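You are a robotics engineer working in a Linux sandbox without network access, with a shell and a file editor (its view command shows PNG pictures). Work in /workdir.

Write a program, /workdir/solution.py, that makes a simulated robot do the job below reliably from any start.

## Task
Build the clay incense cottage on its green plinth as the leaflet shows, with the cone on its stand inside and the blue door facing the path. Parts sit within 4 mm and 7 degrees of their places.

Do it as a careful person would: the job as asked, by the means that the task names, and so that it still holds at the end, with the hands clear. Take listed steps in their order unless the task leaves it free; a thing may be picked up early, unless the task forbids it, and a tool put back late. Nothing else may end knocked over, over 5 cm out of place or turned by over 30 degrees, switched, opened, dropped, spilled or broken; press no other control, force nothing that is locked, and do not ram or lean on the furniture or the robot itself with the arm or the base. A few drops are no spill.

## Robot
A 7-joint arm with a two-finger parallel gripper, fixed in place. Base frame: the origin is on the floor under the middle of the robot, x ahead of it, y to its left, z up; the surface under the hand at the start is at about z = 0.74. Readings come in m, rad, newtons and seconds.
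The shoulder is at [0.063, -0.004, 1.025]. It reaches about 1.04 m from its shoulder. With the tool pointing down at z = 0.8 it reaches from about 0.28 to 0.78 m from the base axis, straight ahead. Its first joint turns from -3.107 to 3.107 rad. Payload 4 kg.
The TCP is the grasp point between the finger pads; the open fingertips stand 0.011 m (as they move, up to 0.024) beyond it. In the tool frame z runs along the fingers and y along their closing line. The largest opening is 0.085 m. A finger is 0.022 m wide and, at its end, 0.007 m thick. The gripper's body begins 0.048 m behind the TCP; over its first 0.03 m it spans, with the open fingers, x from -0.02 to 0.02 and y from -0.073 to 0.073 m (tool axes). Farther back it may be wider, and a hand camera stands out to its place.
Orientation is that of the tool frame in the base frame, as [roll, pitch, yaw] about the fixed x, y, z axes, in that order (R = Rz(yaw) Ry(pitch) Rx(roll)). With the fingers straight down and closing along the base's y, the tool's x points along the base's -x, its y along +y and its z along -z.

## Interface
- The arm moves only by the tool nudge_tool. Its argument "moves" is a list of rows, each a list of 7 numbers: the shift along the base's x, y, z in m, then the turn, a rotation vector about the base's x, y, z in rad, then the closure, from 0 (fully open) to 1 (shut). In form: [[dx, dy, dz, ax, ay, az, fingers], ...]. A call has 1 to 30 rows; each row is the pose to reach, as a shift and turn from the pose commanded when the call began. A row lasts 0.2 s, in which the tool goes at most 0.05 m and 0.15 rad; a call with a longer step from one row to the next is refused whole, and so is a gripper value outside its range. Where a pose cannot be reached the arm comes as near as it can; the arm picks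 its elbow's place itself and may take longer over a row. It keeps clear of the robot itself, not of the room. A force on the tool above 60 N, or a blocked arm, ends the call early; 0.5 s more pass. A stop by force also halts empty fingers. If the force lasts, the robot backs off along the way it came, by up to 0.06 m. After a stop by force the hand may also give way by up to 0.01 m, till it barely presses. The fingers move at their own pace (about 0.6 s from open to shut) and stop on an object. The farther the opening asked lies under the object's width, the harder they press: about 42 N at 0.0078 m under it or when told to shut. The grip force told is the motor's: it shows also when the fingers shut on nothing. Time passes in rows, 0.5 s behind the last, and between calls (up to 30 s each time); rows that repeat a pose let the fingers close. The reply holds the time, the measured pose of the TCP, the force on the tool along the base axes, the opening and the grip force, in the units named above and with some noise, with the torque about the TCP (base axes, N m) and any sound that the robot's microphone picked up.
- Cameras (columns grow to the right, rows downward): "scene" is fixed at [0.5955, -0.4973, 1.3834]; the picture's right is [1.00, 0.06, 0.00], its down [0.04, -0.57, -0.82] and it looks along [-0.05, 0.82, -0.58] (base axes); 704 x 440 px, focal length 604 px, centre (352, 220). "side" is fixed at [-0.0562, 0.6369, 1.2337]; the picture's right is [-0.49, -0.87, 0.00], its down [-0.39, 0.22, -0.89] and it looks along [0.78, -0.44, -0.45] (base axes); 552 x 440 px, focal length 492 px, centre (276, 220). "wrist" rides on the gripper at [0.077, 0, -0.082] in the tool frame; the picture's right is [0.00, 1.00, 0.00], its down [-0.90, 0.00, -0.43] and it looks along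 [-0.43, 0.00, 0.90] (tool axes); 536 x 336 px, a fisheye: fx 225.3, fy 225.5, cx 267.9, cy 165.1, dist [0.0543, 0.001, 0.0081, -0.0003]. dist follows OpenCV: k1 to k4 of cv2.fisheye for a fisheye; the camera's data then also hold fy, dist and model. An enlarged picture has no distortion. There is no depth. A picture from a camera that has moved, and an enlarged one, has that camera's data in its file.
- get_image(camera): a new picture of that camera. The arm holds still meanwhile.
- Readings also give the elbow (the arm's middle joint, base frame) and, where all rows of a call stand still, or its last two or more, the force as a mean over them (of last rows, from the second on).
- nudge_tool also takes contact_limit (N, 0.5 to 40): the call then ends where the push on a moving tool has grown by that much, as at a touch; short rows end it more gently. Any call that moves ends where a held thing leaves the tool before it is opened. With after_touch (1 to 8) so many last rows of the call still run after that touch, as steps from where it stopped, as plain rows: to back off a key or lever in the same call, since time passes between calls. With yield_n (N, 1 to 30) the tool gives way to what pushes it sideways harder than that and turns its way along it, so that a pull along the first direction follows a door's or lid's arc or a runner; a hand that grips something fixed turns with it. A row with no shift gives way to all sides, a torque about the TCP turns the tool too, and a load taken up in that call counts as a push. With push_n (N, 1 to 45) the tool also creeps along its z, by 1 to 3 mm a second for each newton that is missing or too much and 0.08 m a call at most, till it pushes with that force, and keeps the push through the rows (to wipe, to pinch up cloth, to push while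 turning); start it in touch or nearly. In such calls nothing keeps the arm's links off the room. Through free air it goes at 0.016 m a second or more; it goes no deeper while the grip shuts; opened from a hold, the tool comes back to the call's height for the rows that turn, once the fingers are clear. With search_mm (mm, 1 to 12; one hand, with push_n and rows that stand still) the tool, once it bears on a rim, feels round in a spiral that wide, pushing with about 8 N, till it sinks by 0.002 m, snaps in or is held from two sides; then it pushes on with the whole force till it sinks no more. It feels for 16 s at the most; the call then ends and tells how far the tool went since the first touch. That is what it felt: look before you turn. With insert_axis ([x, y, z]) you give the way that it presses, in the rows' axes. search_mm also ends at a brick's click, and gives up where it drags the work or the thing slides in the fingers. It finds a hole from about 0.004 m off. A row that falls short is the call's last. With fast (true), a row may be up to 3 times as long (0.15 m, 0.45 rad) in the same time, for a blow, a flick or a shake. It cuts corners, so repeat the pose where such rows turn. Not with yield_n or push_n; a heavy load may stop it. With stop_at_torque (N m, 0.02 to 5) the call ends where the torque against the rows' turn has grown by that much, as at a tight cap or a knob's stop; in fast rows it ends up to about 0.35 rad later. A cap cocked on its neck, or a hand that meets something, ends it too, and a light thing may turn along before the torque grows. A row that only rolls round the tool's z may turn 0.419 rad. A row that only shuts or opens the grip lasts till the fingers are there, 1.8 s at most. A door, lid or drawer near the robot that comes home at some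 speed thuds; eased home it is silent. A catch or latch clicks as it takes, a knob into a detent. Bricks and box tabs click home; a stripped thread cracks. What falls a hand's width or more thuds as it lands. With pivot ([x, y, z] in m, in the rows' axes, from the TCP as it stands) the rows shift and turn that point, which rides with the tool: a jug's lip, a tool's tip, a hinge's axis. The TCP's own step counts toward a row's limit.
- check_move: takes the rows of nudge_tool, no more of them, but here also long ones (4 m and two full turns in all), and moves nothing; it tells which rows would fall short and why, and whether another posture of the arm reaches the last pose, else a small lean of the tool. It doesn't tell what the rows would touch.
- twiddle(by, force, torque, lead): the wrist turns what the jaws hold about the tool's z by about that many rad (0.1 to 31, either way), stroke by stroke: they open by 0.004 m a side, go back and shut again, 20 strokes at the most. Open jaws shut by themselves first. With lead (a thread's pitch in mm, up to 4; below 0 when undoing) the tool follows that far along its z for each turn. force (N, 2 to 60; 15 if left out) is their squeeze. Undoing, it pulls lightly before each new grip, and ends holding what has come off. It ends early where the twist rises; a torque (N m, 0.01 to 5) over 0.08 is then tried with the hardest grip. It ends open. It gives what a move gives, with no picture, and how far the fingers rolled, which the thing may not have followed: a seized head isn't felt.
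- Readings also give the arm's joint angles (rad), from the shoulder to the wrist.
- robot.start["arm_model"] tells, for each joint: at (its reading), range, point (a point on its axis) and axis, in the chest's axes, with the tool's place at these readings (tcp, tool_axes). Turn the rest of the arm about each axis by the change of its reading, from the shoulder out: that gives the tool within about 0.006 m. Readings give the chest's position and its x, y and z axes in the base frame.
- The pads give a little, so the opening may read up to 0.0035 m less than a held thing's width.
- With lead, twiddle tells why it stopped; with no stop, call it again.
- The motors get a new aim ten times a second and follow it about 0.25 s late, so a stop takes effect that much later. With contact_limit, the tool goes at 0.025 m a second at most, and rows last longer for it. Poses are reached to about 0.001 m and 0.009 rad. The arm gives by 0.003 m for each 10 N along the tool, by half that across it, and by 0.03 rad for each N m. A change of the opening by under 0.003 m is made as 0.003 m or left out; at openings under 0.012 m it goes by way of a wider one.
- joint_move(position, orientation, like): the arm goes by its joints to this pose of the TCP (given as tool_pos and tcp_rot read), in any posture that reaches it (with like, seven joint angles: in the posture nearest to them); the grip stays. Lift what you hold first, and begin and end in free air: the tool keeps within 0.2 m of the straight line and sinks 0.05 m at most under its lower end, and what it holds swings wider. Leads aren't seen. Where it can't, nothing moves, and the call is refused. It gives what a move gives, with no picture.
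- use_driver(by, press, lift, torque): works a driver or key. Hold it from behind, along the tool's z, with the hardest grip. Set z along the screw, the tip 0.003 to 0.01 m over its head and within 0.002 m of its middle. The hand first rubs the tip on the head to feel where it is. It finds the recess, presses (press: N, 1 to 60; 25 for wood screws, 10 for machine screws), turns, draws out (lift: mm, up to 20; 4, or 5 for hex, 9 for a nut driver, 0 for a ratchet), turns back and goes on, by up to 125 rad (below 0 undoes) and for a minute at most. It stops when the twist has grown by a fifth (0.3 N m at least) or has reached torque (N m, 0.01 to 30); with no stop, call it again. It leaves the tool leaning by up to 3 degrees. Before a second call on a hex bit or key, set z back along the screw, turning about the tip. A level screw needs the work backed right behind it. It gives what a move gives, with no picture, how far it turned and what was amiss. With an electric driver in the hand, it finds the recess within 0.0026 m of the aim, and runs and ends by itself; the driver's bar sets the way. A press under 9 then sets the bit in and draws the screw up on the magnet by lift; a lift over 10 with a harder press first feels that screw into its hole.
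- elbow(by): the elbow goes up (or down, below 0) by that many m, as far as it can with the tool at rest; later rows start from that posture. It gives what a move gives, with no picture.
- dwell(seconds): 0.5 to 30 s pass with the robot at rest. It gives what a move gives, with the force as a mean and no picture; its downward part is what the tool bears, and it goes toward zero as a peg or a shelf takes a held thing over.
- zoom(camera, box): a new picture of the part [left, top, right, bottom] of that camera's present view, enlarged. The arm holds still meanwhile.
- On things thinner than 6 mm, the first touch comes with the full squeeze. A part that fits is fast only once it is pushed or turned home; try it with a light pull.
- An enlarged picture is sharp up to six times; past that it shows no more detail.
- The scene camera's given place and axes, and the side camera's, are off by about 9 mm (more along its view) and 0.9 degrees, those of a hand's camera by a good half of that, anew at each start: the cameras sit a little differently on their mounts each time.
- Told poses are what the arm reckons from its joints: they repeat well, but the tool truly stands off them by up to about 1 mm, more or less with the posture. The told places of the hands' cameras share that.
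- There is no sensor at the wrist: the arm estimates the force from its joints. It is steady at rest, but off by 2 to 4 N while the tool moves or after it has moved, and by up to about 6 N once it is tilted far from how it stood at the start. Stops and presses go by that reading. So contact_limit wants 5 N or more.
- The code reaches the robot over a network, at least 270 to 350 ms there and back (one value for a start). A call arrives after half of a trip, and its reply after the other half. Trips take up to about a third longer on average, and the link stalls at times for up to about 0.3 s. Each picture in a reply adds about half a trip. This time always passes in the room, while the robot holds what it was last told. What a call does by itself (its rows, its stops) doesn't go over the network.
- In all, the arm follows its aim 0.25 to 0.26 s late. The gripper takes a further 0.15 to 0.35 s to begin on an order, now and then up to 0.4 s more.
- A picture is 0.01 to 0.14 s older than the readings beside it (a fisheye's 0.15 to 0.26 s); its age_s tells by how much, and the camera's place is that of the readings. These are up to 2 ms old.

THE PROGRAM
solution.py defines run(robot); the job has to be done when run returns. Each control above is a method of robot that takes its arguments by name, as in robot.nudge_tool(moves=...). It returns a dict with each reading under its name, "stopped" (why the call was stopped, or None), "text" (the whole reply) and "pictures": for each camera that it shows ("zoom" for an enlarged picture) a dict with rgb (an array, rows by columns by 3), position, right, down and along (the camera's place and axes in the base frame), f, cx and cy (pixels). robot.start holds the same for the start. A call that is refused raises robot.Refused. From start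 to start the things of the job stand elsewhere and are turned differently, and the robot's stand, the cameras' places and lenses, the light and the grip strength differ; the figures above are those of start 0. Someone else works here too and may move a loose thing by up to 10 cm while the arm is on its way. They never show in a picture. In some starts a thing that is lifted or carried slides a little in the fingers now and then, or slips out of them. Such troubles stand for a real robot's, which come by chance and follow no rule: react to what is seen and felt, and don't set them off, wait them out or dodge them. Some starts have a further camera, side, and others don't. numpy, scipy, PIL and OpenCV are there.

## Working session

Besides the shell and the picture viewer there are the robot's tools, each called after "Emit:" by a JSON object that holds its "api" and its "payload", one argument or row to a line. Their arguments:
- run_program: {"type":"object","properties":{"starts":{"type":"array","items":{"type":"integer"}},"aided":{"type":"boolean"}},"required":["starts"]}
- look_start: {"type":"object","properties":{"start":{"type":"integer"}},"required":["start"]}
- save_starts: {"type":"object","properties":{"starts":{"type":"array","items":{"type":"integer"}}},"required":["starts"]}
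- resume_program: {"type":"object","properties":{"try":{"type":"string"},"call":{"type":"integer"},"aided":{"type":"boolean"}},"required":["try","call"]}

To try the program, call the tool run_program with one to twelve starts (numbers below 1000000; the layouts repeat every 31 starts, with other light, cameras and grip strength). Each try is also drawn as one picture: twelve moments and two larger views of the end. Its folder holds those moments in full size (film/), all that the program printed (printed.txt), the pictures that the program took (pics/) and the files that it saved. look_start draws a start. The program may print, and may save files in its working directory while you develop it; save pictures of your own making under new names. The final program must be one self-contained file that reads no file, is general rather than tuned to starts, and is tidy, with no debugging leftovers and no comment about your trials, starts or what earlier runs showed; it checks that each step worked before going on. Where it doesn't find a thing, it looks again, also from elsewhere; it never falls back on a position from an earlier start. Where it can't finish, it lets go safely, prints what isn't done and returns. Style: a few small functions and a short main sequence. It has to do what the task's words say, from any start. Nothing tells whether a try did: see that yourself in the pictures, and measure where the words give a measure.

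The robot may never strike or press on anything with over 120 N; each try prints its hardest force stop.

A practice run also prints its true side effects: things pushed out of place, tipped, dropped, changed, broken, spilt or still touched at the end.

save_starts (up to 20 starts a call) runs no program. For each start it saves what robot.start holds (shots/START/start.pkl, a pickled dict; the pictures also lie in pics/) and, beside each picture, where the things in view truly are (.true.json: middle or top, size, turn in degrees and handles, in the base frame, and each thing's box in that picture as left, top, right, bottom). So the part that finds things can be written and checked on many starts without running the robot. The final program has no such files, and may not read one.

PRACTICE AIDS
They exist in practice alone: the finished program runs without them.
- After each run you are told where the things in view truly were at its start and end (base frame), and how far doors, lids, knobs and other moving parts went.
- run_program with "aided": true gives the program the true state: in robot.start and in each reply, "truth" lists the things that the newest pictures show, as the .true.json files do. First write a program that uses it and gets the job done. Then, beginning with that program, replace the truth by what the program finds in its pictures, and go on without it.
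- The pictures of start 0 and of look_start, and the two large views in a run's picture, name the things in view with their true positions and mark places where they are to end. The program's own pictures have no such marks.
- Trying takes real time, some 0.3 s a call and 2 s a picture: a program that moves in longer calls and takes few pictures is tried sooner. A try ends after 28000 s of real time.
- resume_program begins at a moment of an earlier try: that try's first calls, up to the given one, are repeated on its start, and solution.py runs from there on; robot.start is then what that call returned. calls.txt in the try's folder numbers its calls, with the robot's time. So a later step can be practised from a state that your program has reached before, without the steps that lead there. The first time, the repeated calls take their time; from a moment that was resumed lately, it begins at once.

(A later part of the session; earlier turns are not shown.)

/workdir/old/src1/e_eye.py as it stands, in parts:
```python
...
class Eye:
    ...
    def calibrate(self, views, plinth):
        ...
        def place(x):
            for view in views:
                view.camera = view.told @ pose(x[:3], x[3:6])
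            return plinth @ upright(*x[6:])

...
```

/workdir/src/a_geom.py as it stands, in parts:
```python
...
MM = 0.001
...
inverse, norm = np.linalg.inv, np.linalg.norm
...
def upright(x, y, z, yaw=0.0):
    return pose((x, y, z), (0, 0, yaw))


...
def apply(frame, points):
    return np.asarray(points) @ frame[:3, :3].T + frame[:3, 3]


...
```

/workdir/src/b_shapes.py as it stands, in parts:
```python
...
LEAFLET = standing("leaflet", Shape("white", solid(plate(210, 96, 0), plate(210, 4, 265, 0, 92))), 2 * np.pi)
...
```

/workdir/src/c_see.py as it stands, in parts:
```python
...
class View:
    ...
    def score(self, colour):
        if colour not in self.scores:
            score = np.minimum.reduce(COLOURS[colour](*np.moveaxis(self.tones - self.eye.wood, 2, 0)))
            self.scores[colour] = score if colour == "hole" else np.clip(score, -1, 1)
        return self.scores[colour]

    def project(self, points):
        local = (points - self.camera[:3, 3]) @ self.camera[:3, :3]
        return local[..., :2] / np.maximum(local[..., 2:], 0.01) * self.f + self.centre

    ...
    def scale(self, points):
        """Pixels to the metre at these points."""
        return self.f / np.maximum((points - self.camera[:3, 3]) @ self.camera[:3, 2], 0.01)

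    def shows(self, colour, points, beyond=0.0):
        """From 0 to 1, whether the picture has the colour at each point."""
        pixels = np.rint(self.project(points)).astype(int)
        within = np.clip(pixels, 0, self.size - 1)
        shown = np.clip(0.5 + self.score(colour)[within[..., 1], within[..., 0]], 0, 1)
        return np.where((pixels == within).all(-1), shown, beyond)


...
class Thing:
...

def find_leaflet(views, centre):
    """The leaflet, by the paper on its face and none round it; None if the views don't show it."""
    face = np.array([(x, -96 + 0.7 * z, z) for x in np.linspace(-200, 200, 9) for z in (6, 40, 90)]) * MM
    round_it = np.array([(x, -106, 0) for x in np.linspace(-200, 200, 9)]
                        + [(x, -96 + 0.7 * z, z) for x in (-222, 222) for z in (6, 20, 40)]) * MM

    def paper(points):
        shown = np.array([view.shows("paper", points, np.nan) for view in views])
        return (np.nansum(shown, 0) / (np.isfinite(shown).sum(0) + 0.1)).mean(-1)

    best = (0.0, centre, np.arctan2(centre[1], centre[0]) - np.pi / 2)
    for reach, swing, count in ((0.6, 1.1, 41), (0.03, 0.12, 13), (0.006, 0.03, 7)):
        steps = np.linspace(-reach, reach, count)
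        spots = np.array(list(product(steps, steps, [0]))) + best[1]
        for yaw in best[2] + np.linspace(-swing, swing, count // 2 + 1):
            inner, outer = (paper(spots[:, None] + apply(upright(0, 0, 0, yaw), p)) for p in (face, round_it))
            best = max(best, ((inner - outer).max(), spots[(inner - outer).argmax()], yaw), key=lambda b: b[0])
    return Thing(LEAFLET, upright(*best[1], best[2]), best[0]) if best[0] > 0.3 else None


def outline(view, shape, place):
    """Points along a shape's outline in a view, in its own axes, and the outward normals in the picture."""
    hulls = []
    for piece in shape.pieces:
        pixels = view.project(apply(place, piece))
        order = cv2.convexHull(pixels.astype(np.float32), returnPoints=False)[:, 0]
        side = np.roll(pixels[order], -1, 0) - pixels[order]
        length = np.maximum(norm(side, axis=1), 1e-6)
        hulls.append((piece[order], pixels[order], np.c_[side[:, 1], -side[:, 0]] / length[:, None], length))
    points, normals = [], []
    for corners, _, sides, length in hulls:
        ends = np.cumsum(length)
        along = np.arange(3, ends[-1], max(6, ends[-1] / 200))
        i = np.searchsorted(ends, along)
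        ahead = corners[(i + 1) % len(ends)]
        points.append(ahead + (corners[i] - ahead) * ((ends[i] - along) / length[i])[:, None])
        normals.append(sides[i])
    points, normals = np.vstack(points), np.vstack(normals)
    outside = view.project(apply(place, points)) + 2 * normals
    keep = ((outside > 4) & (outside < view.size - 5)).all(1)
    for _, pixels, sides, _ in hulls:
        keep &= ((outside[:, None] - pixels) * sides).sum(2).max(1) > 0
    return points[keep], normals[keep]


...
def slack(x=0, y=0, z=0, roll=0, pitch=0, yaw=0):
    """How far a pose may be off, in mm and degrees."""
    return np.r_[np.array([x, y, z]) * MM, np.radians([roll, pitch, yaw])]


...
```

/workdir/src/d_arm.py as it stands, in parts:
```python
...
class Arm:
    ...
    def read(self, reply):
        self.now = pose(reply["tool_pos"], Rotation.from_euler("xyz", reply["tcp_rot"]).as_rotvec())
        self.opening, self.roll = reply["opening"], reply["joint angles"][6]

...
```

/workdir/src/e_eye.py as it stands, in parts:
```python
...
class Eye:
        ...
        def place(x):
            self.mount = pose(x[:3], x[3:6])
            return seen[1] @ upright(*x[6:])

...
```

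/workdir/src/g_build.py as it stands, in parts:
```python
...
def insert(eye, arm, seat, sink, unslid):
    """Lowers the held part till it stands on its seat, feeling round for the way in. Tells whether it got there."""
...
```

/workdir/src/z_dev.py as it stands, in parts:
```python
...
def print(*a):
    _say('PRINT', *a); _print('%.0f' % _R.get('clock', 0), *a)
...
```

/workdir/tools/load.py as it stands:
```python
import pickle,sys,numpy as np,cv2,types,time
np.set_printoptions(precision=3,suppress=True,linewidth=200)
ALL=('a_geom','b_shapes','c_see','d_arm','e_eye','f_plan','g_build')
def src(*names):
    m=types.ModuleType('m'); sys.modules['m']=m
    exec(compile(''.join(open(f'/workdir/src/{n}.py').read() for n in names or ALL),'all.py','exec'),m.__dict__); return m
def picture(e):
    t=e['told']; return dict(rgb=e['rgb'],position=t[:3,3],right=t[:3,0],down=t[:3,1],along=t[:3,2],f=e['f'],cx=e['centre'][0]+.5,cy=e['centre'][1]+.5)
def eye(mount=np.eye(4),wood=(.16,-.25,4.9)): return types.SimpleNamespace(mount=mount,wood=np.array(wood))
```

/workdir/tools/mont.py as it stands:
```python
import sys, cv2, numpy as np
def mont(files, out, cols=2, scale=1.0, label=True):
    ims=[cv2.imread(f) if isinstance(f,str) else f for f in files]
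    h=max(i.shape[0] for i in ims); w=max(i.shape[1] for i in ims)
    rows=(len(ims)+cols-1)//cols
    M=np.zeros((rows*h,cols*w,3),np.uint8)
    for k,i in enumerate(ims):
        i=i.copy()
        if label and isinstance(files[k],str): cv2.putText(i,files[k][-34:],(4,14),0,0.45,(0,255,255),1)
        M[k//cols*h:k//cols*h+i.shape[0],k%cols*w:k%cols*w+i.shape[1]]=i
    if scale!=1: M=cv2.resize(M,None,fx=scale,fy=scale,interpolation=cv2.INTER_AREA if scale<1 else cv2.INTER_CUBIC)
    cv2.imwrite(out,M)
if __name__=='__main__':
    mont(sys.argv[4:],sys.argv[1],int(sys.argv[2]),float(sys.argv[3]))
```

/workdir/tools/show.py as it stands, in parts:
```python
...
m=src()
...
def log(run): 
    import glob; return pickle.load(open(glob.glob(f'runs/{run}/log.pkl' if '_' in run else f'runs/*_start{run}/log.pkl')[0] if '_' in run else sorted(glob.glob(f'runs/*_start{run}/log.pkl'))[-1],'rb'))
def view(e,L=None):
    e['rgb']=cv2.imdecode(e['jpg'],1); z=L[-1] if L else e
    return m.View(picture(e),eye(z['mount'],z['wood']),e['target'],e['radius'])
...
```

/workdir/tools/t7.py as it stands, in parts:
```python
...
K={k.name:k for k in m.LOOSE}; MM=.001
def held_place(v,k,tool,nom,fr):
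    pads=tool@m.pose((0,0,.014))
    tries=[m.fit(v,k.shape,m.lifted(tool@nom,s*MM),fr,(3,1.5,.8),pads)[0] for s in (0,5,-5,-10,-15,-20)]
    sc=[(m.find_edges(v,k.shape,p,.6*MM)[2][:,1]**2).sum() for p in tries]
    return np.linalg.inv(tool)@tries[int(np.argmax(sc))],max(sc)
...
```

```bash
cd /workdir && cat > tools/t8.py <<'E'
import sys; sys.path.insert(0,'tools')
a=sys.argv[1:]; sys.argv=sys.argv[:1]
exec(open('tools/t7.py').read())
import collections; S=collections.defaultdict(list)
for r in a:
    L=log(r); told=np.linalg.inv(L[0]['tool'])@L[0]['told']
    for i,e in enumerate(L):
        if not e['tag'].endswith('slide_seen'): continue
        first='insert' not in e['tag']; k=K[e['held'][0]]; tool=e['told']@np.linalg.inv(told)
        c=[t for t in e['truth'] if k.name in t['name']]; t=min(c,key=lambda t:np.linalg.norm(np.array(t['centre'])-tool[:3,3])); tr=m.apply(np.linalg.inv(tool),t['centre'])
        if first: nom=e['held'][1]; n=0; tA=tr; continue
        n+=1
        if n>1: continue
        h,sc=held_place(view(e,L),k,tool,nom,m.slack(0,.3,4,pitch=1))
        S[k.name[-4:]].append(((h-nom)[0,3]*1e3,(h-nom)[2,3]*1e3,(tr-tA)[2]*1e3,sc))
for k,v in S.items():
    v=np.array(v); ok=abs(v[:,2])<1.6; print(k,len(v),'x',np.percentile(v[ok,0],[0,25,50,75,100]).round(1),'z',np.percentile(v[ok,1],[0,25,50,75,100]).round(1),'s',v[:,3].min().round(),'slid',v[~ok,:3].round(1).tolist())
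E
python tools/t8.py 0 1 2 3 4 5 6 7 8 9; grep -h "peck 6" runs/01[45]_start[01356789]/log.txt | awk '{gsub(/[\[\]]/," "); printf "%s ", $6}'
```

```text
tand 10 x [-3.4 -1.3 -0.9 -0.7  1.1] z [-0.5 -0.4 -0.1  0.2  3.4] s 60.0 slid []
cone 10 x [-1.5 -1.4 -1.2 -1.1  0.6] z [-2.2 -1.3 -0.2  0.6  1.8] s 26.0 slid []
post 41 x [-3.  -1.7 -1.4 -1.1 -0.5] z [-2.5 -0.7 -0.4  0.4  1.5] s 19.0 slid [[-2.8, 1.4, 4.1], [-0.9, 4.2, 3.0], [-4.5, 15.2, 16.0]]
wall 38 x [-1.1 -0.5 -0.2  0.1  2.3] z [-7.7 -0.5  0.2  0.5  0.9] s 6.0 slid [[1.4, 6.3, 7.0], [-0.5, 4.0, 4.0]]
roof 8 x [-1.7 -0.8 -0.6 -0.1  1.9] z [-0.2  0.6  0.8  1.   1.1] s 42.0 slid [[-0.3, 7.8, 3.9]]
mney 8 x [-0.8 -0.2 -0.2 -0.   0.3] z [-2.3 -0.9 -0.4 -0.1  0.6] s 48.0 slid []
-0.3 -0.1 -2.8 -0. -0. 0.3 3.2 0.2 66.5 -0.6 3.1 0.1 7.4 6.9 -0.4 0.2 -0.4 -0.1 -0. -2.1 0.1 0.2 0.2 0. 0.2 -0. 0.1 -0.1 -3.1 -0.2 -0.3 -1.6 -0.2 0.2 -7.8 -3. -0.2 0.4 -0.1 -0.6 -0.5 -0.1 -0. 0.3 -0.1 3.7 2.8 3.5 -0. 0.1 -0.3 -2.8 -0.6 -2.2 -2.3 -3.4 0. -2.4 -0.2 -0.2 -0.3 0.2 0.1 -0.2 -0.1 -0.2 -0.2 -0. 0.2 0.2 3.2 0.1 0.2 -0.1 7.6 7.6 7.4 -0.1 0. -0.8 0.1 -3.5 -0.6 -0.5 -0.4 13.9 3. 0.1 0.5 -1. 0.2 -0.1 -0. -0.1 0. -0.1 -0. -2.7 -2. -0.1 0.2 -0.1 
```

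```bash
cd /workdir && cat > tools/moved.py <<'E'
import sys; sys.path.insert(0,'tools')
from show import log,np
for r in sys.argv[1:]:
    L=log(r); seen={}; o=[]
    for i,e in enumerate(L):
        for t in e['truth'] or []:
            c=np.array(t['centre']); n=t['name']
            if not any(k in n for k in('cottage','post','wall','incense','drying')): continue
            if np.linalg.norm(c-e['tool'][:3,3])<.07 and e['held']: continue
            old=seen.setdefault(n,[])
            if not any(np.linalg.norm(c-p)<.004 for p in old):
                pl=seen.get('cottage plinth'); built=pl and np.linalg.norm(c[:2]-pl[-1][:2])<.075 and n!='cottage plinth' and t.get('tilt',0)<10
                if len(old)>=(4 if 'post' in n else 2 if 'square' in n else 1) and not built: o.append(f"#{i} {n} {c} t{t.get('tilt')}")
                old.append(c)
    print(r,o[:5])
E
python tools/moved.py 0 1 2 3 4 5 6 7 8 9; grep -c . runs/015_start0/log.txt; grep -h -A3 "== roof" runs/015_start8/log.txt | cut -c1-150; grep -h "slide" runs/01[45]_start[0135-9]/log.txt | awk '{gsub(/[\[\]]/," "); if ($10>2.5||$10<-2.5) print}'
```

```text
0 []
1 []
2 ['#88 cottage plinth [0.544 0.36  0.75 ] t0', '#91 grooved post [0.532 0.426 0.79 ] t13', '#93 grooved post [0.559 0.294 0.768] t90', '#96 square window wall [0.369 0.274 0.773] t180']
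3 []
4 ['#43 grooved post [0.635 0.255 0.768] t90', '#150 grooved post [0.551 0.16  0.78 ] t0', '#167 grooved post [0.639 0.257 0.768] t90']
5 []
6 []
7 []
8 []
9 []
154
 581.0 == roof call 375
 589.6    #108 loose_parts/inspect roof [0.848 0.138 0.777] y151 q0.99 err [-2. -0. -2.] y151.0 t0 d [-0.1 -0.1 -0. ]
 589.6  inspect roof [0.849 0.138 0.777] y151 q0.97 err [-1. -0. -2.] y151.0 t0 -> True
 589.6  plan tilt 0.40 twists -0.8 -1.7 drop 0.0
 520.2    #95 slide -6.3 q0.74 open 6.1  -0.4 -0.3  6.8  1
 301.4    #57 slide -7.1 q0.78 open 20.1  -0.3  0.1  3.6  1
 191.8    #33 slide -4.4 q0.90 open 15.1  -0.4  0.6 -2.6  1
 191.0    #31 slide -3.3 q0.89 open 15.7   0.4 -0.  -2.8  0
 479.6    #85 slide 0.3 q0.75 open 5.9   0.6  0.4 -2.8  0
 533.5    #95 slide 0.3 q0.76 open 5.9   0.6  0.8 -2.7  0
 589.8    #105 slide 0.2 q0.93 open 5.9   0.8  0.  -2.8  0
 135.1    #23 slide 0.6 q0.97 open 32.0   2.1  0.2 -2.7  0
 177.5    #31 slide -2.8 q0.77 open 15.2   1.   0.5 -3.2  1
 186.6    #33 slide -3.4 q0.92 open 15.2   0.7  1.  -3.6  1
 228.1    #41 slide -2.1 q0.93 open 19.9   1.9  0.4 -2.6  0
 268.5    #49 slide -3.4 q0.81 open 19.9   0.5  0.1 -3.7  0
 310.2    #57 slide -1.2 q0.90 open 19.9   1.5  1.2 -3.4  1
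 351.2    #65 slide -1.2 q0.90 open 19.9   1.4  0.4 -3.2  1
 402.8    #75 slide 0.3 q0.60 open 5.9   1.  -1.2 -3.4  0
 447.4    #82 slide -8.0 q0.45 open 5.9   1.7  1.2 -2.6  0
 458.8    #85 slide 0.2 q0.60 open 5.9   1.   0.1 -3.1  0
 503.0    #92 slide -3.0 q0.44 open 5.9   1.6  0.9 -2.6  0
 514.4    #95 slide 0.6 q0.59 open 5.9   1.4  1.3 -2.7  0
 664.6    #122 slide 0.6 q0.75 open 19.9   0.6  0.2 -4.1  1
```

```bash
cd /workdir && grep -h "stock" runs/01[45]_start*/log.txt | cut -c1-150; for s in 0 1 2 3 4 7 8 9; do echo -n "$s: "; sed -n '2,/==/p' runs/015_start$s/log.txt | grep -v == | awk '{n=$2; q=""; for(i=1;i<=NF;i++) if($i ~ /^q[01]/) q=$i; printf "%s%s%s ", substr(n,1,4), ($0~/LYING/?"L":""), substr(q,3)}'; echo; done; grep -h "FAILED\|False" runs/01[45]_start[0135-9]/log.txt | grep -v "stand q0.[0-3]" | cut -c1-150
```

```text
 104.2 stock: table 0.7401 mount [ 0.004 -0.002  0.01 ] wood [ 0.13  -0.234  4.834] leaflet [0.906 0.354] 0.73
 108.4 stock: table 0.7392 mount [ 0.     0.005 -0.007] wood [ 0.158 -0.248  4.944] leaflet [0.759 0.49 ] 0.72
  98.5 stock: table 0.7400 mount [ 0.004 -0.002  0.006] wood [ 0.146 -0.243  4.806] leaflet [0.789 0.558] 0.72
  97.9 stock: table 0.7385 mount [0.005 0.005 0.005] wood [ 0.095 -0.214  4.868] leaflet [0.773 0.55 ] 0.54
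 104.0 stock: table 0.7409 mount [ 0.007 -0.002 -0.006] wood [ 0.154 -0.245  4.829] leaflet [0.792 0.466] 0.52
 103.8 stock: table 0.7381 mount [-0.002  0.005 -0.004] wood [ 0.151 -0.249  4.855] leaflet [0.802 0.508] 0.71
 105.7 stock: table 0.7403 mount [ 0.003  0.007 -0.014] wood [ 0.175 -0.248  4.959] leaflet [0.958 0.434] 0.71
 101.3 stock: table 0.7406 mount [0.003 0.004 0.011] wood [ 0.188 -0.273  4.904] leaflet [0.82 0.52] 0.71
 100.7 stock: table 0.7378 mount [ 0.007 -0.005  0.005] wood [ 0.146 -0.249  4.853] leaflet [0.854 0.488] 0.70
  99.6 stock: table 0.7395 mount [0.    0.007 0.008] wood [ 0.199 -0.272  4.867] leaflet [0.873 0.356] 0.72
0: plin.13 roof.98 squa.97 stan.88 post.86 door.82 post.81 post.75 squa.74 squa.74 post.73 cone.72 chim.71 dryi.61 
1: plin.15 roof.95 stan.91 squa.86 squa.86 post.82 post.81 chim.81 post.78 door.75 cone.74 post.72 squa.71 
2: plin.15 roof.97 squa.89 stanL.88 post.87 post.84 door.82 roun.81 chim.78 post.78 squa.77 roun.75 cone.74 squa.74 post.62 
3: plin.15 squa.03 roof.99 stan.89 post.84 post.84 post.83 post.83 roun.82 chim.80 squa.77 cone.75 roun.68 dryi.62 
4: plin.14 roof.98 stan.88 post.87 post.86 roun.85 squa.83 chim.82 post.82 squa.77 roun.77 roun.76 cone.74 post.71 dryi.63 dryi.58 
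7: plin.12 squa.02 roof.97 stan.91 roun.88 post.84 post.83 roun.83 chim.79 post.78 squa.78 cone.78 roun.60 dryi.59 postL.55 
8: plin.13 roof.99 squa.92 stan.92 post.85 chim.83 post.82 door.79 post.79 post.73 cone.71 squa.71 roun.67 dryi.58 
9: plin.14 roof.97 squa.88 stanL.88 roun.87 squa.86 post.85 chim.84 post.82 post.81 door.78 cone.77 post.74 
 457.5    #81 pick_up FAILED square window wall q0.42 d 
```

```bash
cd /workdir && python tools/show.py 1:7:- 1:8:- 1:9:- 1:10:- 1:7:paper 1:8:paper 1:9:paper 1:10:paper
```

```text
(no output)
```

View /workdir/tmp/m.png

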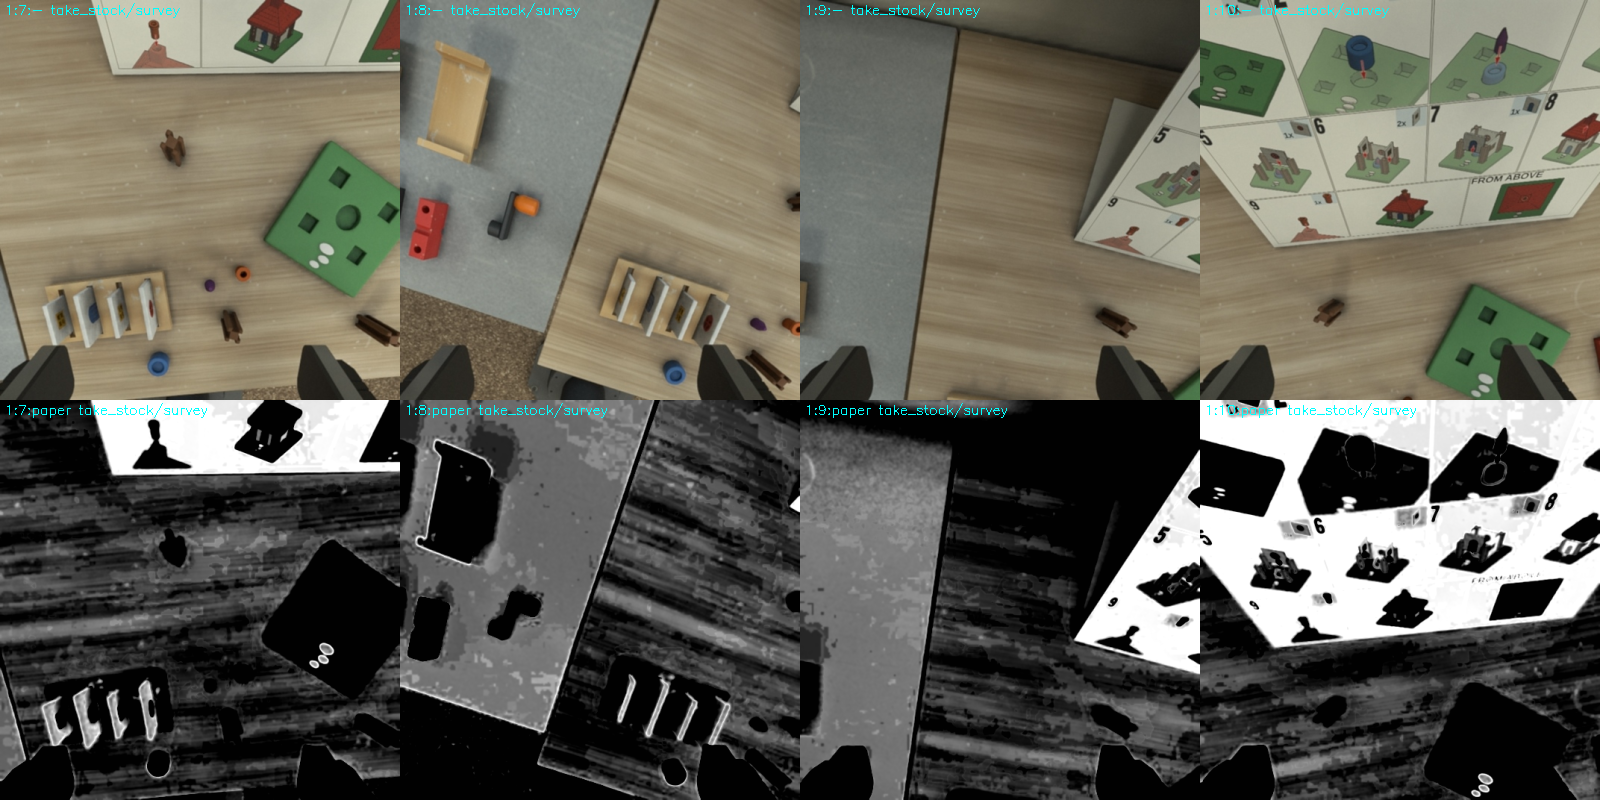

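```bash
cd /workdir && python - <<'E'
p='/workdir/src/c_see.py'; s=open(p).read()
a=s.index("def find_leaflet("); b=s.index("def outline(")
s=s[:a]+'''def leaflet_match(views, spots, yaw, margin):
    """For a leaflet at each spot, the share of paper on its face less that before and beside it."""
    def paper(xs, zs, ahead=0):
        points = np.array([(x, 0.7 * z - 96 - ahead, z) for x in xs for z in zs]) * MM
        points = spots[:, None] + apply(upright(0, 0, 0, yaw), points)
        shown = np.array([view.shows("paper", points, np.nan) for view in views])
        return (np.nansum(shown, 0) / (np.isfinite(shown).sum(0) + 0.1)).mean(1)

    across = np.linspace(margin - 210, 210 - margin, 9)
    return (paper(across, (margin, 45, 90)) - paper(across, [0], margin)
            - paper((-210 - margin, 210 + margin), (margin, 30, 50)))


def find_leaflet(views):
    """The leaflet, sought in ever finer steps; None if the views don't show it."""
    spot = np.mean([view.target for view in views], 0)
    yaw = np.arctan2(spot[1], spot[0]) - np.pi / 2
    for reach, swing, count, margin in ((0.6, 1.1, 41, 25), (0.08, 0.12, 17, 12), (0.015, 0.03, 9, 6)):
        steps, yaws = np.linspace(-reach, reach, count), yaw + np.linspace(-swing, swing, count // 2 + 1)
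        spots = np.array(list(product(steps, steps, [0]))) + spot
        matches = np.array([leaflet_match(views, spots, trial, margin) for trial in yaws])
        yaw, spot = yaws[matches.max(1).argmax()], spots[matches.max(0).argmax()]
    return Thing(LEAFLET, upright(*spot, yaw), matches.max()) if matches.max() > 0.3 else None


'''+s[b:]
open(p,'w').write(s)
E
cat > tools/t9.py <<'E'
import sys; sys.path.insert(0,'tools')
from show import *
for r in sys.argv[1:]:
    L=log(r); V=[view(e,L) for e in L if e['tag'].endswith('take_stock/survey')][:14]; t0=time.time()
    T=[t for e in L for t in e['truth'] or [] if t['name']=='cottage leaflet']
    lf=m.find_leaflet(V); t1=time.time()-t0
    for v in V: v.eye.mount=np.eye(4)
    l0=m.find_leaflet(V)
    P=m.apply(lf.place,np.array([(x,.7*z-96,z) for x in np.linspace(-200,200,30) for z in (6,40,90)])*.001); tn=[]
    for v in V:
        px=np.rint(v.project(P)).astype(int); ok=((px>0)&(px<v.size)).all(1); tn+=list(v.tones[px[ok,1],px[ok,0]]-v.eye.wood)
    print(r,'%.1fs q%.2f/%.2f'%(t1,lf.match,l0.match),T and (((lf.place[:2,3]-T[0]['centre'][:2])*1e3).round(),((l0.place[:2,3]-T[0]['centre'][:2])*1e3).round(),round(np.degrees(np.arctan2(lf.place[1,0],lf.place[0,0]))-T[0]['yaw'],1)),np.median(tn,0))
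E
python tools/t9.py 0 1 2 3 4 5 6 7 8 9
```

```text
0 1.4s q0.53/0.50 (array([-3., -2.]), array([-21., -17.]), np.float64(0.3)) [-0.085  0.096  0.056]
1 1.4s q0.61/0.46 (array([-3., -1.]), array([-11.,  -0.]), np.float64(0.3)) [-0.028  0.038 -0.045]
2 1.3s q0.64/0.65 (array([ 1., -1.]), array([-6.,  5.]), np.float64(-0.1)) [-0.083  0.108  0.236]
3 1.4s q0.64/0.55 (array([-4., -4.]), array([ -5., -11.]), np.float64(-0.1)) [-0.092  0.108  0.254]
4 1.3s q0.64/0.71 (array([ 2., -1.]), array([-6.,  5.]), np.float64(-0.7)) [-0.086  0.098  0.289]
5 1.3s q0.56/0.56 (array([-34., 139.]), array([-0., -1.]), np.float64(-88.2)) [-0.092  0.118  0.291]
6 1.3s q0.58/0.56 (array([-6., -2.]), array([ 4., -2.]), np.float64(0.3)) [-0.087  0.068  0.06 ]
7 1.4s q0.53/0.49 (array([-2., -2.]), array([-32.,  58.]), np.float64(1.6)) [-0.017  0.026 -0.076]
8 1.4s q0.65/0.56 (array([-7.,  1.]), array([-11.,   1.]), np.float64(1.0)) [-0.085  0.108  0.278]
9 1.4s q0.63/0.47 (array([ 1., -4.]), array([ 3., -4.]), np.float64(0.5)) [-0.08   0.048 -0.081]
```

```bash
cd /workdir && cat > tools/t9.py <<'E'
import sys; sys.path.insert(0,'tools')
from show import *
from itertools import product
MM=.001
def make(rows,close):
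    def leaflet_match(views, spots, yaw, margin):
        def paper(xs, zs, ahead=0):
            points = np.array([(x, 0.7 * z - 96 - ahead, z) for x in xs for z in zs]) * MM
            points = spots[:, None] + m.apply(m.upright(0, 0, 0, yaw), points)
            shown = np.array([view.shows("paper", points, np.nan) for view in views])
            return (np.nansum(shown, 0) / (np.isfinite(shown).sum(0) + 0.1)).mean(1)
        across = np.linspace(margin - 210, 210 - margin, 9)
        return (paper(across, (margin,)+rows) - paper(across, [0], margin) - paper((-210 - margin, 210 + margin), (margin, 30, 50)))
    return leaflet_match
for rows,close in (((45,90),0),((45,90),1),((60,120,180),0),((60,120,180),1)):
  m.leaflet_match=make(rows,close); o=[]
  for r in sys.argv[1:]:
    L=log(r); V=[view(e,L) for e in L if e['tag'].endswith('take_stock/survey')][:14]
    if close:
        for v in V: v.scores['paper']=cv2.morphologyEx(cv2.morphologyEx(v.score('paper').astype(np.float32),cv2.MORPH_OPEN,np.ones((3,3))),cv2.MORPH_CLOSE,np.ones((61,61)))
    T=[t for e in L for t in e['truth'] or [] if t['name']=='cottage leaflet']
    lf=m.find_leaflet(V)
    for v in V: v.eye.mount=np.eye(4)
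    l0=m.find_leaflet(V)
    o.append('%.2f/%.2f:%d/%d'%(lf.match,l0.match,np.linalg.norm(lf.place[:2,3]-T[0]['centre'][:2])*1e3,np.linalg.norm(l0.place[:2,3]-T[0]['centre'][:2])*1e3))
  print(rows,close,' '.join(o))
E
python tools/t9.py 0 1 2 3 4 5 6 7 8 9
```

```text
(45, 90) 0 0.53/0.50:3/27 0.61/0.46:3/10 0.64/0.65:1/7 0.64/0.55:5/12 0.64/0.71:2/7 0.56/0.56:143/0 0.58/0.56:6/4 0.53/0.49:3/66 0.65/0.56:6/10 0.63/0.47:3/4
(45, 90) 1 0.55/0.52:3/2 0.54/0.43:4/8 0.77/0.79:3/8 0.43/0.47:1/3 0.76/0.74:4/7 0.56/0.50:0/0 0.58/0.55:2/4 0.68/0.58:2/17 0.78/0.72:7/10 0.64/0.48:3/4
(60, 120, 180) 0 0.50/0.43:4/5 0.64/0.45:4/4 0.69/0.71:1/7 0.67/0.66:4/2 0.53/0.52:56/7 0.69/0.57:0/1 0.63/0.66:6/4 0.57/0.49:3/94 0.64/0.60:4/10 0.68/0.48:0/6
(60, 120, 180) 1 0.48/0.43:3/4 0.44/0.45:28/39 0.76/0.75:3/10 0.40/0.42:19/15 0.51/0.48:4/7 0.43/0.46:4/38 0.56/0.56:6/4 0.64/0.51:2/6 0.63/0.61:8/10 0.53/0.41:3/4
```

```bash
cd /workdir && python - <<'E'
p='/workdir/src/c_see.py'; s=open(p).read()
s=s.replace('''def leaflet_match(''','''def sheets(view):
    """A score that is 1 within the outlines of large stretches of paper, print and all, and -1 elsewhere."""
    score = np.full(view.size[::-1], -1.0)
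    mask = cv2.morphologyEx(np.uint8(view.score("paper") > 0.4), cv2.MORPH_OPEN, np.ones((3, 3), np.uint8))
    for rim in cv2.findContours(mask, cv2.RETR_EXTERNAL, cv2.CHAIN_APPROX_SIMPLE)[0]:
        if cv2.contourArea(rim) > (0.05 * view.scale(view.target)) ** 2:
            cv2.fillConvexPoly(score, cv2.convexHull(rim), 1.0)
    return score


def leaflet_match(''')
s=s.replace('view.shows("paper", points, np.nan)','view.shows("sheet", points, np.nan)')
s=s.replace('''    spot = np.mean([view.target''','''    for view in views:
        view.scores["sheet"] = sheets(view)
    spot = np.mean([view.target''')
s=s.replace("(margin, 45, 90)","(margin, 60, 120)")
open(p,'w').write(s)
E
cat > tools/t9.py <<'E'
import sys; sys.path.insert(0,'tools')
from show import *
o=[]
for r in sys.argv[1:]:
    L=log(r); V=[view(e,L) for e in L if e['tag'].endswith('take_stock/survey')][:14]
    T=[t for e in L for t in e['truth'] or [] if t['name']=='cottage leaflet']
    lf=m.find_leaflet(V)
    for v in V: v.eye.mount=np.eye(4)
    l0=m.find_leaflet(V)
    o.append('%s %.2f/%.2f:%d/%d'%(r,lf.match,l0.match,np.linalg.norm(lf.place[:2,3]-T[0]['centre'][:2])*1e3,np.linalg.norm(l0.place[:2,3]-T[0]['centre'][:2])*1e3))
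print(' | '.join(o))
E
python tools/t9.py 0 1 2 3 4 5 6 7 8 9
```

```text
0 0.79/0.70:4/2 | 1 0.93/0.73:3/11 | 2 0.93/0.93:1/7 | 3 0.90/0.92:3/2 | 4 0.92/0.88:3/5 | 5 0.90/0.83:1/0 | 6 0.76/0.78:6/4 | 7 0.87/0.61:3/17 | 8 0.93/0.91:4/8 | 9 0.90/0.83:3/6
```

```bash
cd /workdir && cat > tools/slides.py <<'E'
import sys; sys.path.insert(0,'tools')
from show import *
for r in sys.argv[1:]:
    L=log(r); o=[]; seq=[]
    for i,e in enumerate(L+[dict(held=None)]):
        if not e['held']:
            z=np.array([s[1] for s in seq])
            if len(z)>1 and np.nanmax(z)-z[0]>2: o.append(name[:5]+' '+' '.join('%.0fs:%.0f'%(a-seq[0][0],b-z[0]) for a,b in seq[:6]))
            seq=[]; continue
        name=e['held'][0]; c=[t for t in e['truth'] if name in t['name'] and np.linalg.norm(np.array(t['centre'])-e['tool'][:3,3])<.08]
        seq.append((e['clock'],m.apply(np.linalg.inv(e['tool']),min(c,key=lambda t:np.linalg.norm(np.array(t['centre'])-e['tool'][:3,3]))['centre'])[2]*1e3 if c else np.nan))
    print(r,o)
E
python tools/slides.py 0 1 3 4 5 6 7 8 9; grep -n -B3 -A3 "left the tool" runs/011_start0/printed.txt | cut -c1-260 | head -20
```

```text
0 ['post 0s:0 5s:4 9s:4']
1 []
3 ['post 0s:0 6s:2 10s:3', 'roof 0s:0 5s:4 9s:4 13s:4']
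4 ['post 0s:0 6s:15 10s:16 19s:7']
5 ['squar 0s:0 5s:7 9s:7 13s:7 17s:7']
6 []
7 []
8 ['door  0s:0 7s:4 10s:4 14s:4']
9 []
69-None
70-grip 0.0059 [-0.6292 -0.2286 -0.1   ]
71-None
72:stopped in row 5: the held thing left the tool; the commanded pose is now the measured one
73-post [-41.6227  34.3755 -12.    ] 0.43859649122807015
74-post [ 43.9413  33.5887 -12.    ] 0.5842696629213483
75-None
```

```bash
cd /workdir && ls && wc -l src/* && cat src/a_geom.py src/b_shapes.py
```

```text
build.sh
old
pics
runs
shots
solution.py
src
start0
tmp
tools
   79 src/a_geom.py
   86 src/b_shapes.py
  273 src/c_see.py
  219 src/d_arm.py
   74 src/e_eye.py
   65 src/f_plan.py
  225 src/g_build.py
   86 src/z_dev.py
 1107 total
"""Builds the clay incense cottage on its plinth, guided by the wrist camera."""
from dataclasses import dataclass
from functools import cache, cached_property
from itertools import combinations, product

import cv2
import numpy as np
from scipy.ndimage import gaussian_filter1d, map_coordinates
from scipy.optimize import least_squares
from scipy.spatial import ConvexHull
from scipy.spatial.transform import Rotation

MM = 0.001
UP = np.array([0.0, 0.0, 1.0])
inverse, norm = np.linalg.inv, np.linalg.norm


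class Trouble(Exception):
    """A step went wrong; the message says how."""


# ---------------------------------------------------------------- geometry

def pose(shift=(0, 0, 0), turn=(0, 0, 0)):
    """4 x 4 pose from a shift and a rotation vector."""
    out = np.eye(4)
    out[:3, :3] = Rotation.from_rotvec(turn).as_matrix()
    out[:3, 3] = shift
    return out


def upright(x, y, z, yaw=0.0):
    return pose((x, y, z), (0, 0, yaw))


def lifted(frame, by):
    return pose(by * UP) @ frame


def apply(frame, points):
    return np.asarray(points) @ frame[:3, :3].T + frame[:3, 3]


def turn_between(start, goal):
    """The rotation vector, in base axes, that turns start into goal."""
    return Rotation.from_matrix(goal[:3, :3] @ start[:3, :3].T).as_rotvec()


def wrap(angle, period=2 * np.pi):
    return (angle + period / 2) % period - period / 2


def angles(count, period=2 * np.pi):
    return np.arange(count) * period / count


def disc(radius, z, x=0.0, y=0.0):
    """Rim points of a level disc; sizes in mm."""
    return np.array([(x + radius * np.cos(a), y + radius * np.sin(a), z) for a in angles(32)]) * MM


def plate(half_x, half_y, z, x=0.0, y=0.0, corner=0.0):
    """Rim points of a level rectangle with cut corners; sizes in mm."""
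    cuts = {(corner, 0.0), (0.0, corner), (0.3 * corner, 0.3 * corner)}
    return np.array([(x + i * (half_x - u), y + j * (half_y - v), z)
                     for i in (-1, 1) for j in (-1, 1) for u, v in sorted(cuts)]) * MM


def solid(*sections):
    return np.vstack(sections)


def faces_of(points):
    """Planes of the convex hull, as rows of outward normal and offset."""
    return np.unique(ConvexHull(points).equations.round(6), axis=0)


def outside_by(faces, points):
    return (points @ faces[:, :-1].T + faces[:, -1]).max(1)


# ---------------------------------------------------------------- the kit
# A part's origin is the middle of its foot. The plinth's is the middle of its round hole,
# level with its top, and its path runs toward -y.

class Shape:
    """Convex pieces of one colour."""

    def __init__(self, colour, *pieces):
        self.colour, self.pieces, self.points = colour, pieces, np.vstack(pieces)
        self.middle = (self.points.min(0) + self.points.max(0)) / 2
        self.radius = norm(self.points - self.middle, axis=1).max()

    @cached_property
    def faces(self):
        return [faces_of(piece) for piece in self.pieces]

    def resting(self, roll=0.0, floor=0.0):
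        """Its pose, rolled about x, over a spot of the table."""
        rolled = pose(turn=(roll, 0, 0)) @ pose(-self.middle)
        return lifted(rolled, floor - apply(rolled, self.points)[:, 2].min())


@dataclass
class Grip:
    spins: np.ndarray  # the ways round the part's axis
    width: float       # between the pads
    tip: float         # the fingertips stay this far above the foot
    drop: float = 0.0  # the part is let go this far above its seat
    lean: float = -0.9  # the hand leans no farther back than this, so that the camera sees past the part


@dataclass(eq=False)
class Kind:
    name: str
    shape: Shape
    rests: list        # (pose over a spot of the table, the turn after which it looks the same)
    grips: tuple = ()
    sink: float = 0.0  # how deep it goes into its seat
    turns: int = 1     # ways it fits its seat
    mark: Shape = None  # points of another colour that tell it from its like, or which way it faces
    top: Shape = None  # what shows best of it while it stands


def round_part(name, shape, width, tip, sink, roll):
    return Kind(name, shape, [(shape.resting(), 0), (shape.resting(roll), 2 * np.pi)],
                [Grip(angles(24), width * MM, tip * MM)], sink * MM, 24)


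def wall(name, shape, colour, height):
    grips = [Grip(angles(2), 6 * MM, 44 * MM), Grip(angles(2) + np.pi / 2, np.ptp(shape.points[:, 0]), 44 * MM, 28 * MM)]
    mark = Shape(colour, *(plate(6, 0, height + z) for z in (-6, 0, 6)))
    return Kind(name, shape, [(shape.resting(floor=5 * MM), np.pi), (shape.resting(np.pi / 2), 2 * np.pi)],
                grips, 68 * MM, 2, mark, Shape("bright", shape.points[shape.points[:, 2] > 0]))


def standing(name, shape, period, **rest):
    return Kind(name, shape, [(shape.resting(), period)], **rest)


SOCKETS = [(x, y) for x in (-42, 42) for y in (-34, 34)]
HOLES = Shape("hole", *(plate(10.7, 10.7, -2.3, x, y) for x, y in SOCKETS), disc(17, -2.3))
LONG_WALL, SHORT_WALL = (Shape("white", solid(plate(half, 2.9, 0), plate(half, 2.9, 65.3))) for half in (35.6, 27.6))
POST_SHAPE = Shape("brown", solid(plate(5.5, 5.5, 0), plate(5.5, 5.5, 79.4)), *(
    solid(*(plate(h, h, z, x, y, 1.5) for h, z in ((2.2, 0), (3.2, 1.5), (3.2, 78), (2.2, 79.4))))
    for x, y in product((-6.7, 6.7), repeat=2)))

PLINTH = standing("plinth", Shape("green", solid(plate(80, 75, -18, 0, -10, 4), plate(80, 75, -1, 0, -10, 4))),
                  2 * np.pi, mark=Shape("white", plate(4, 1, 1, 0, -49), plate(3, 1, 1, 5, -63), plate(2, 1, 1, -2, -75)))
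BLOCK = standing("drying block", Shape("beech", solid(plate(85, 44, 0), plate(85, 44, 18))), np.pi)
LEAFLET = standing("leaflet", Shape("white", solid(plate(210, 96, 0), plate(210, 4, 265, 0, 92))), 2 * np.pi)
STAND = round_part("stand", Shape("blue", solid(disc(14.5, 0), disc(16, 2), disc(16, 22.5), disc(14, 25))),
                   32, 15, 12, np.pi / 2)
CONE = round_part("cone", Shape("purple", solid(disc(8.1, 0), disc(7.5, 17), disc(2.4, 30.3))), 16, 9, 6, 1.6)
CHIMNEY = round_part("chimney", Shape("orange", solid(disc(8.1, 0), disc(8.1, 24)),
                                      solid(disc(10.4, 24), disc(10.4, 28.5), disc(9.6, 29.3))), 21, 12, 8, 1.48)
POST = Kind("post", POST_SHAPE, [(POST_SHAPE.resting(), np.pi / 2), (POST_SHAPE.resting(np.pi / 2), np.pi)],
            [Grip(angles(4), 20 * MM, 52 * MM)], 12 * MM, 4)
ROUND_WALL = wall("round window wall", LONG_WALL, "red", 38)
SQUARE_WALL = wall("square window wall", SHORT_WALL, "yellow", 38)
DOOR_WALL = wall("door wall", LONG_WALL, "blue", 28)
ROOF = standing("roof", Shape("red", solid(plate(60.5, 52.4, 0), plate(60.5, 52.4, 14), plate(13.5, 13.5, 55)),
                              solid(plate(14, 14, 50), plate(14, 14, 77.5))),
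                np.pi, grips=[Grip(angles(4), 28 * MM, 58 * MM, lean=0.0)], sink=8 * MM, turns=2)
LOOSE = [PLINTH, BLOCK, STAND, CONE, POST, ROUND_WALL, SQUARE_WALL, DOOR_WALL, ROOF, CHIMNEY]
```

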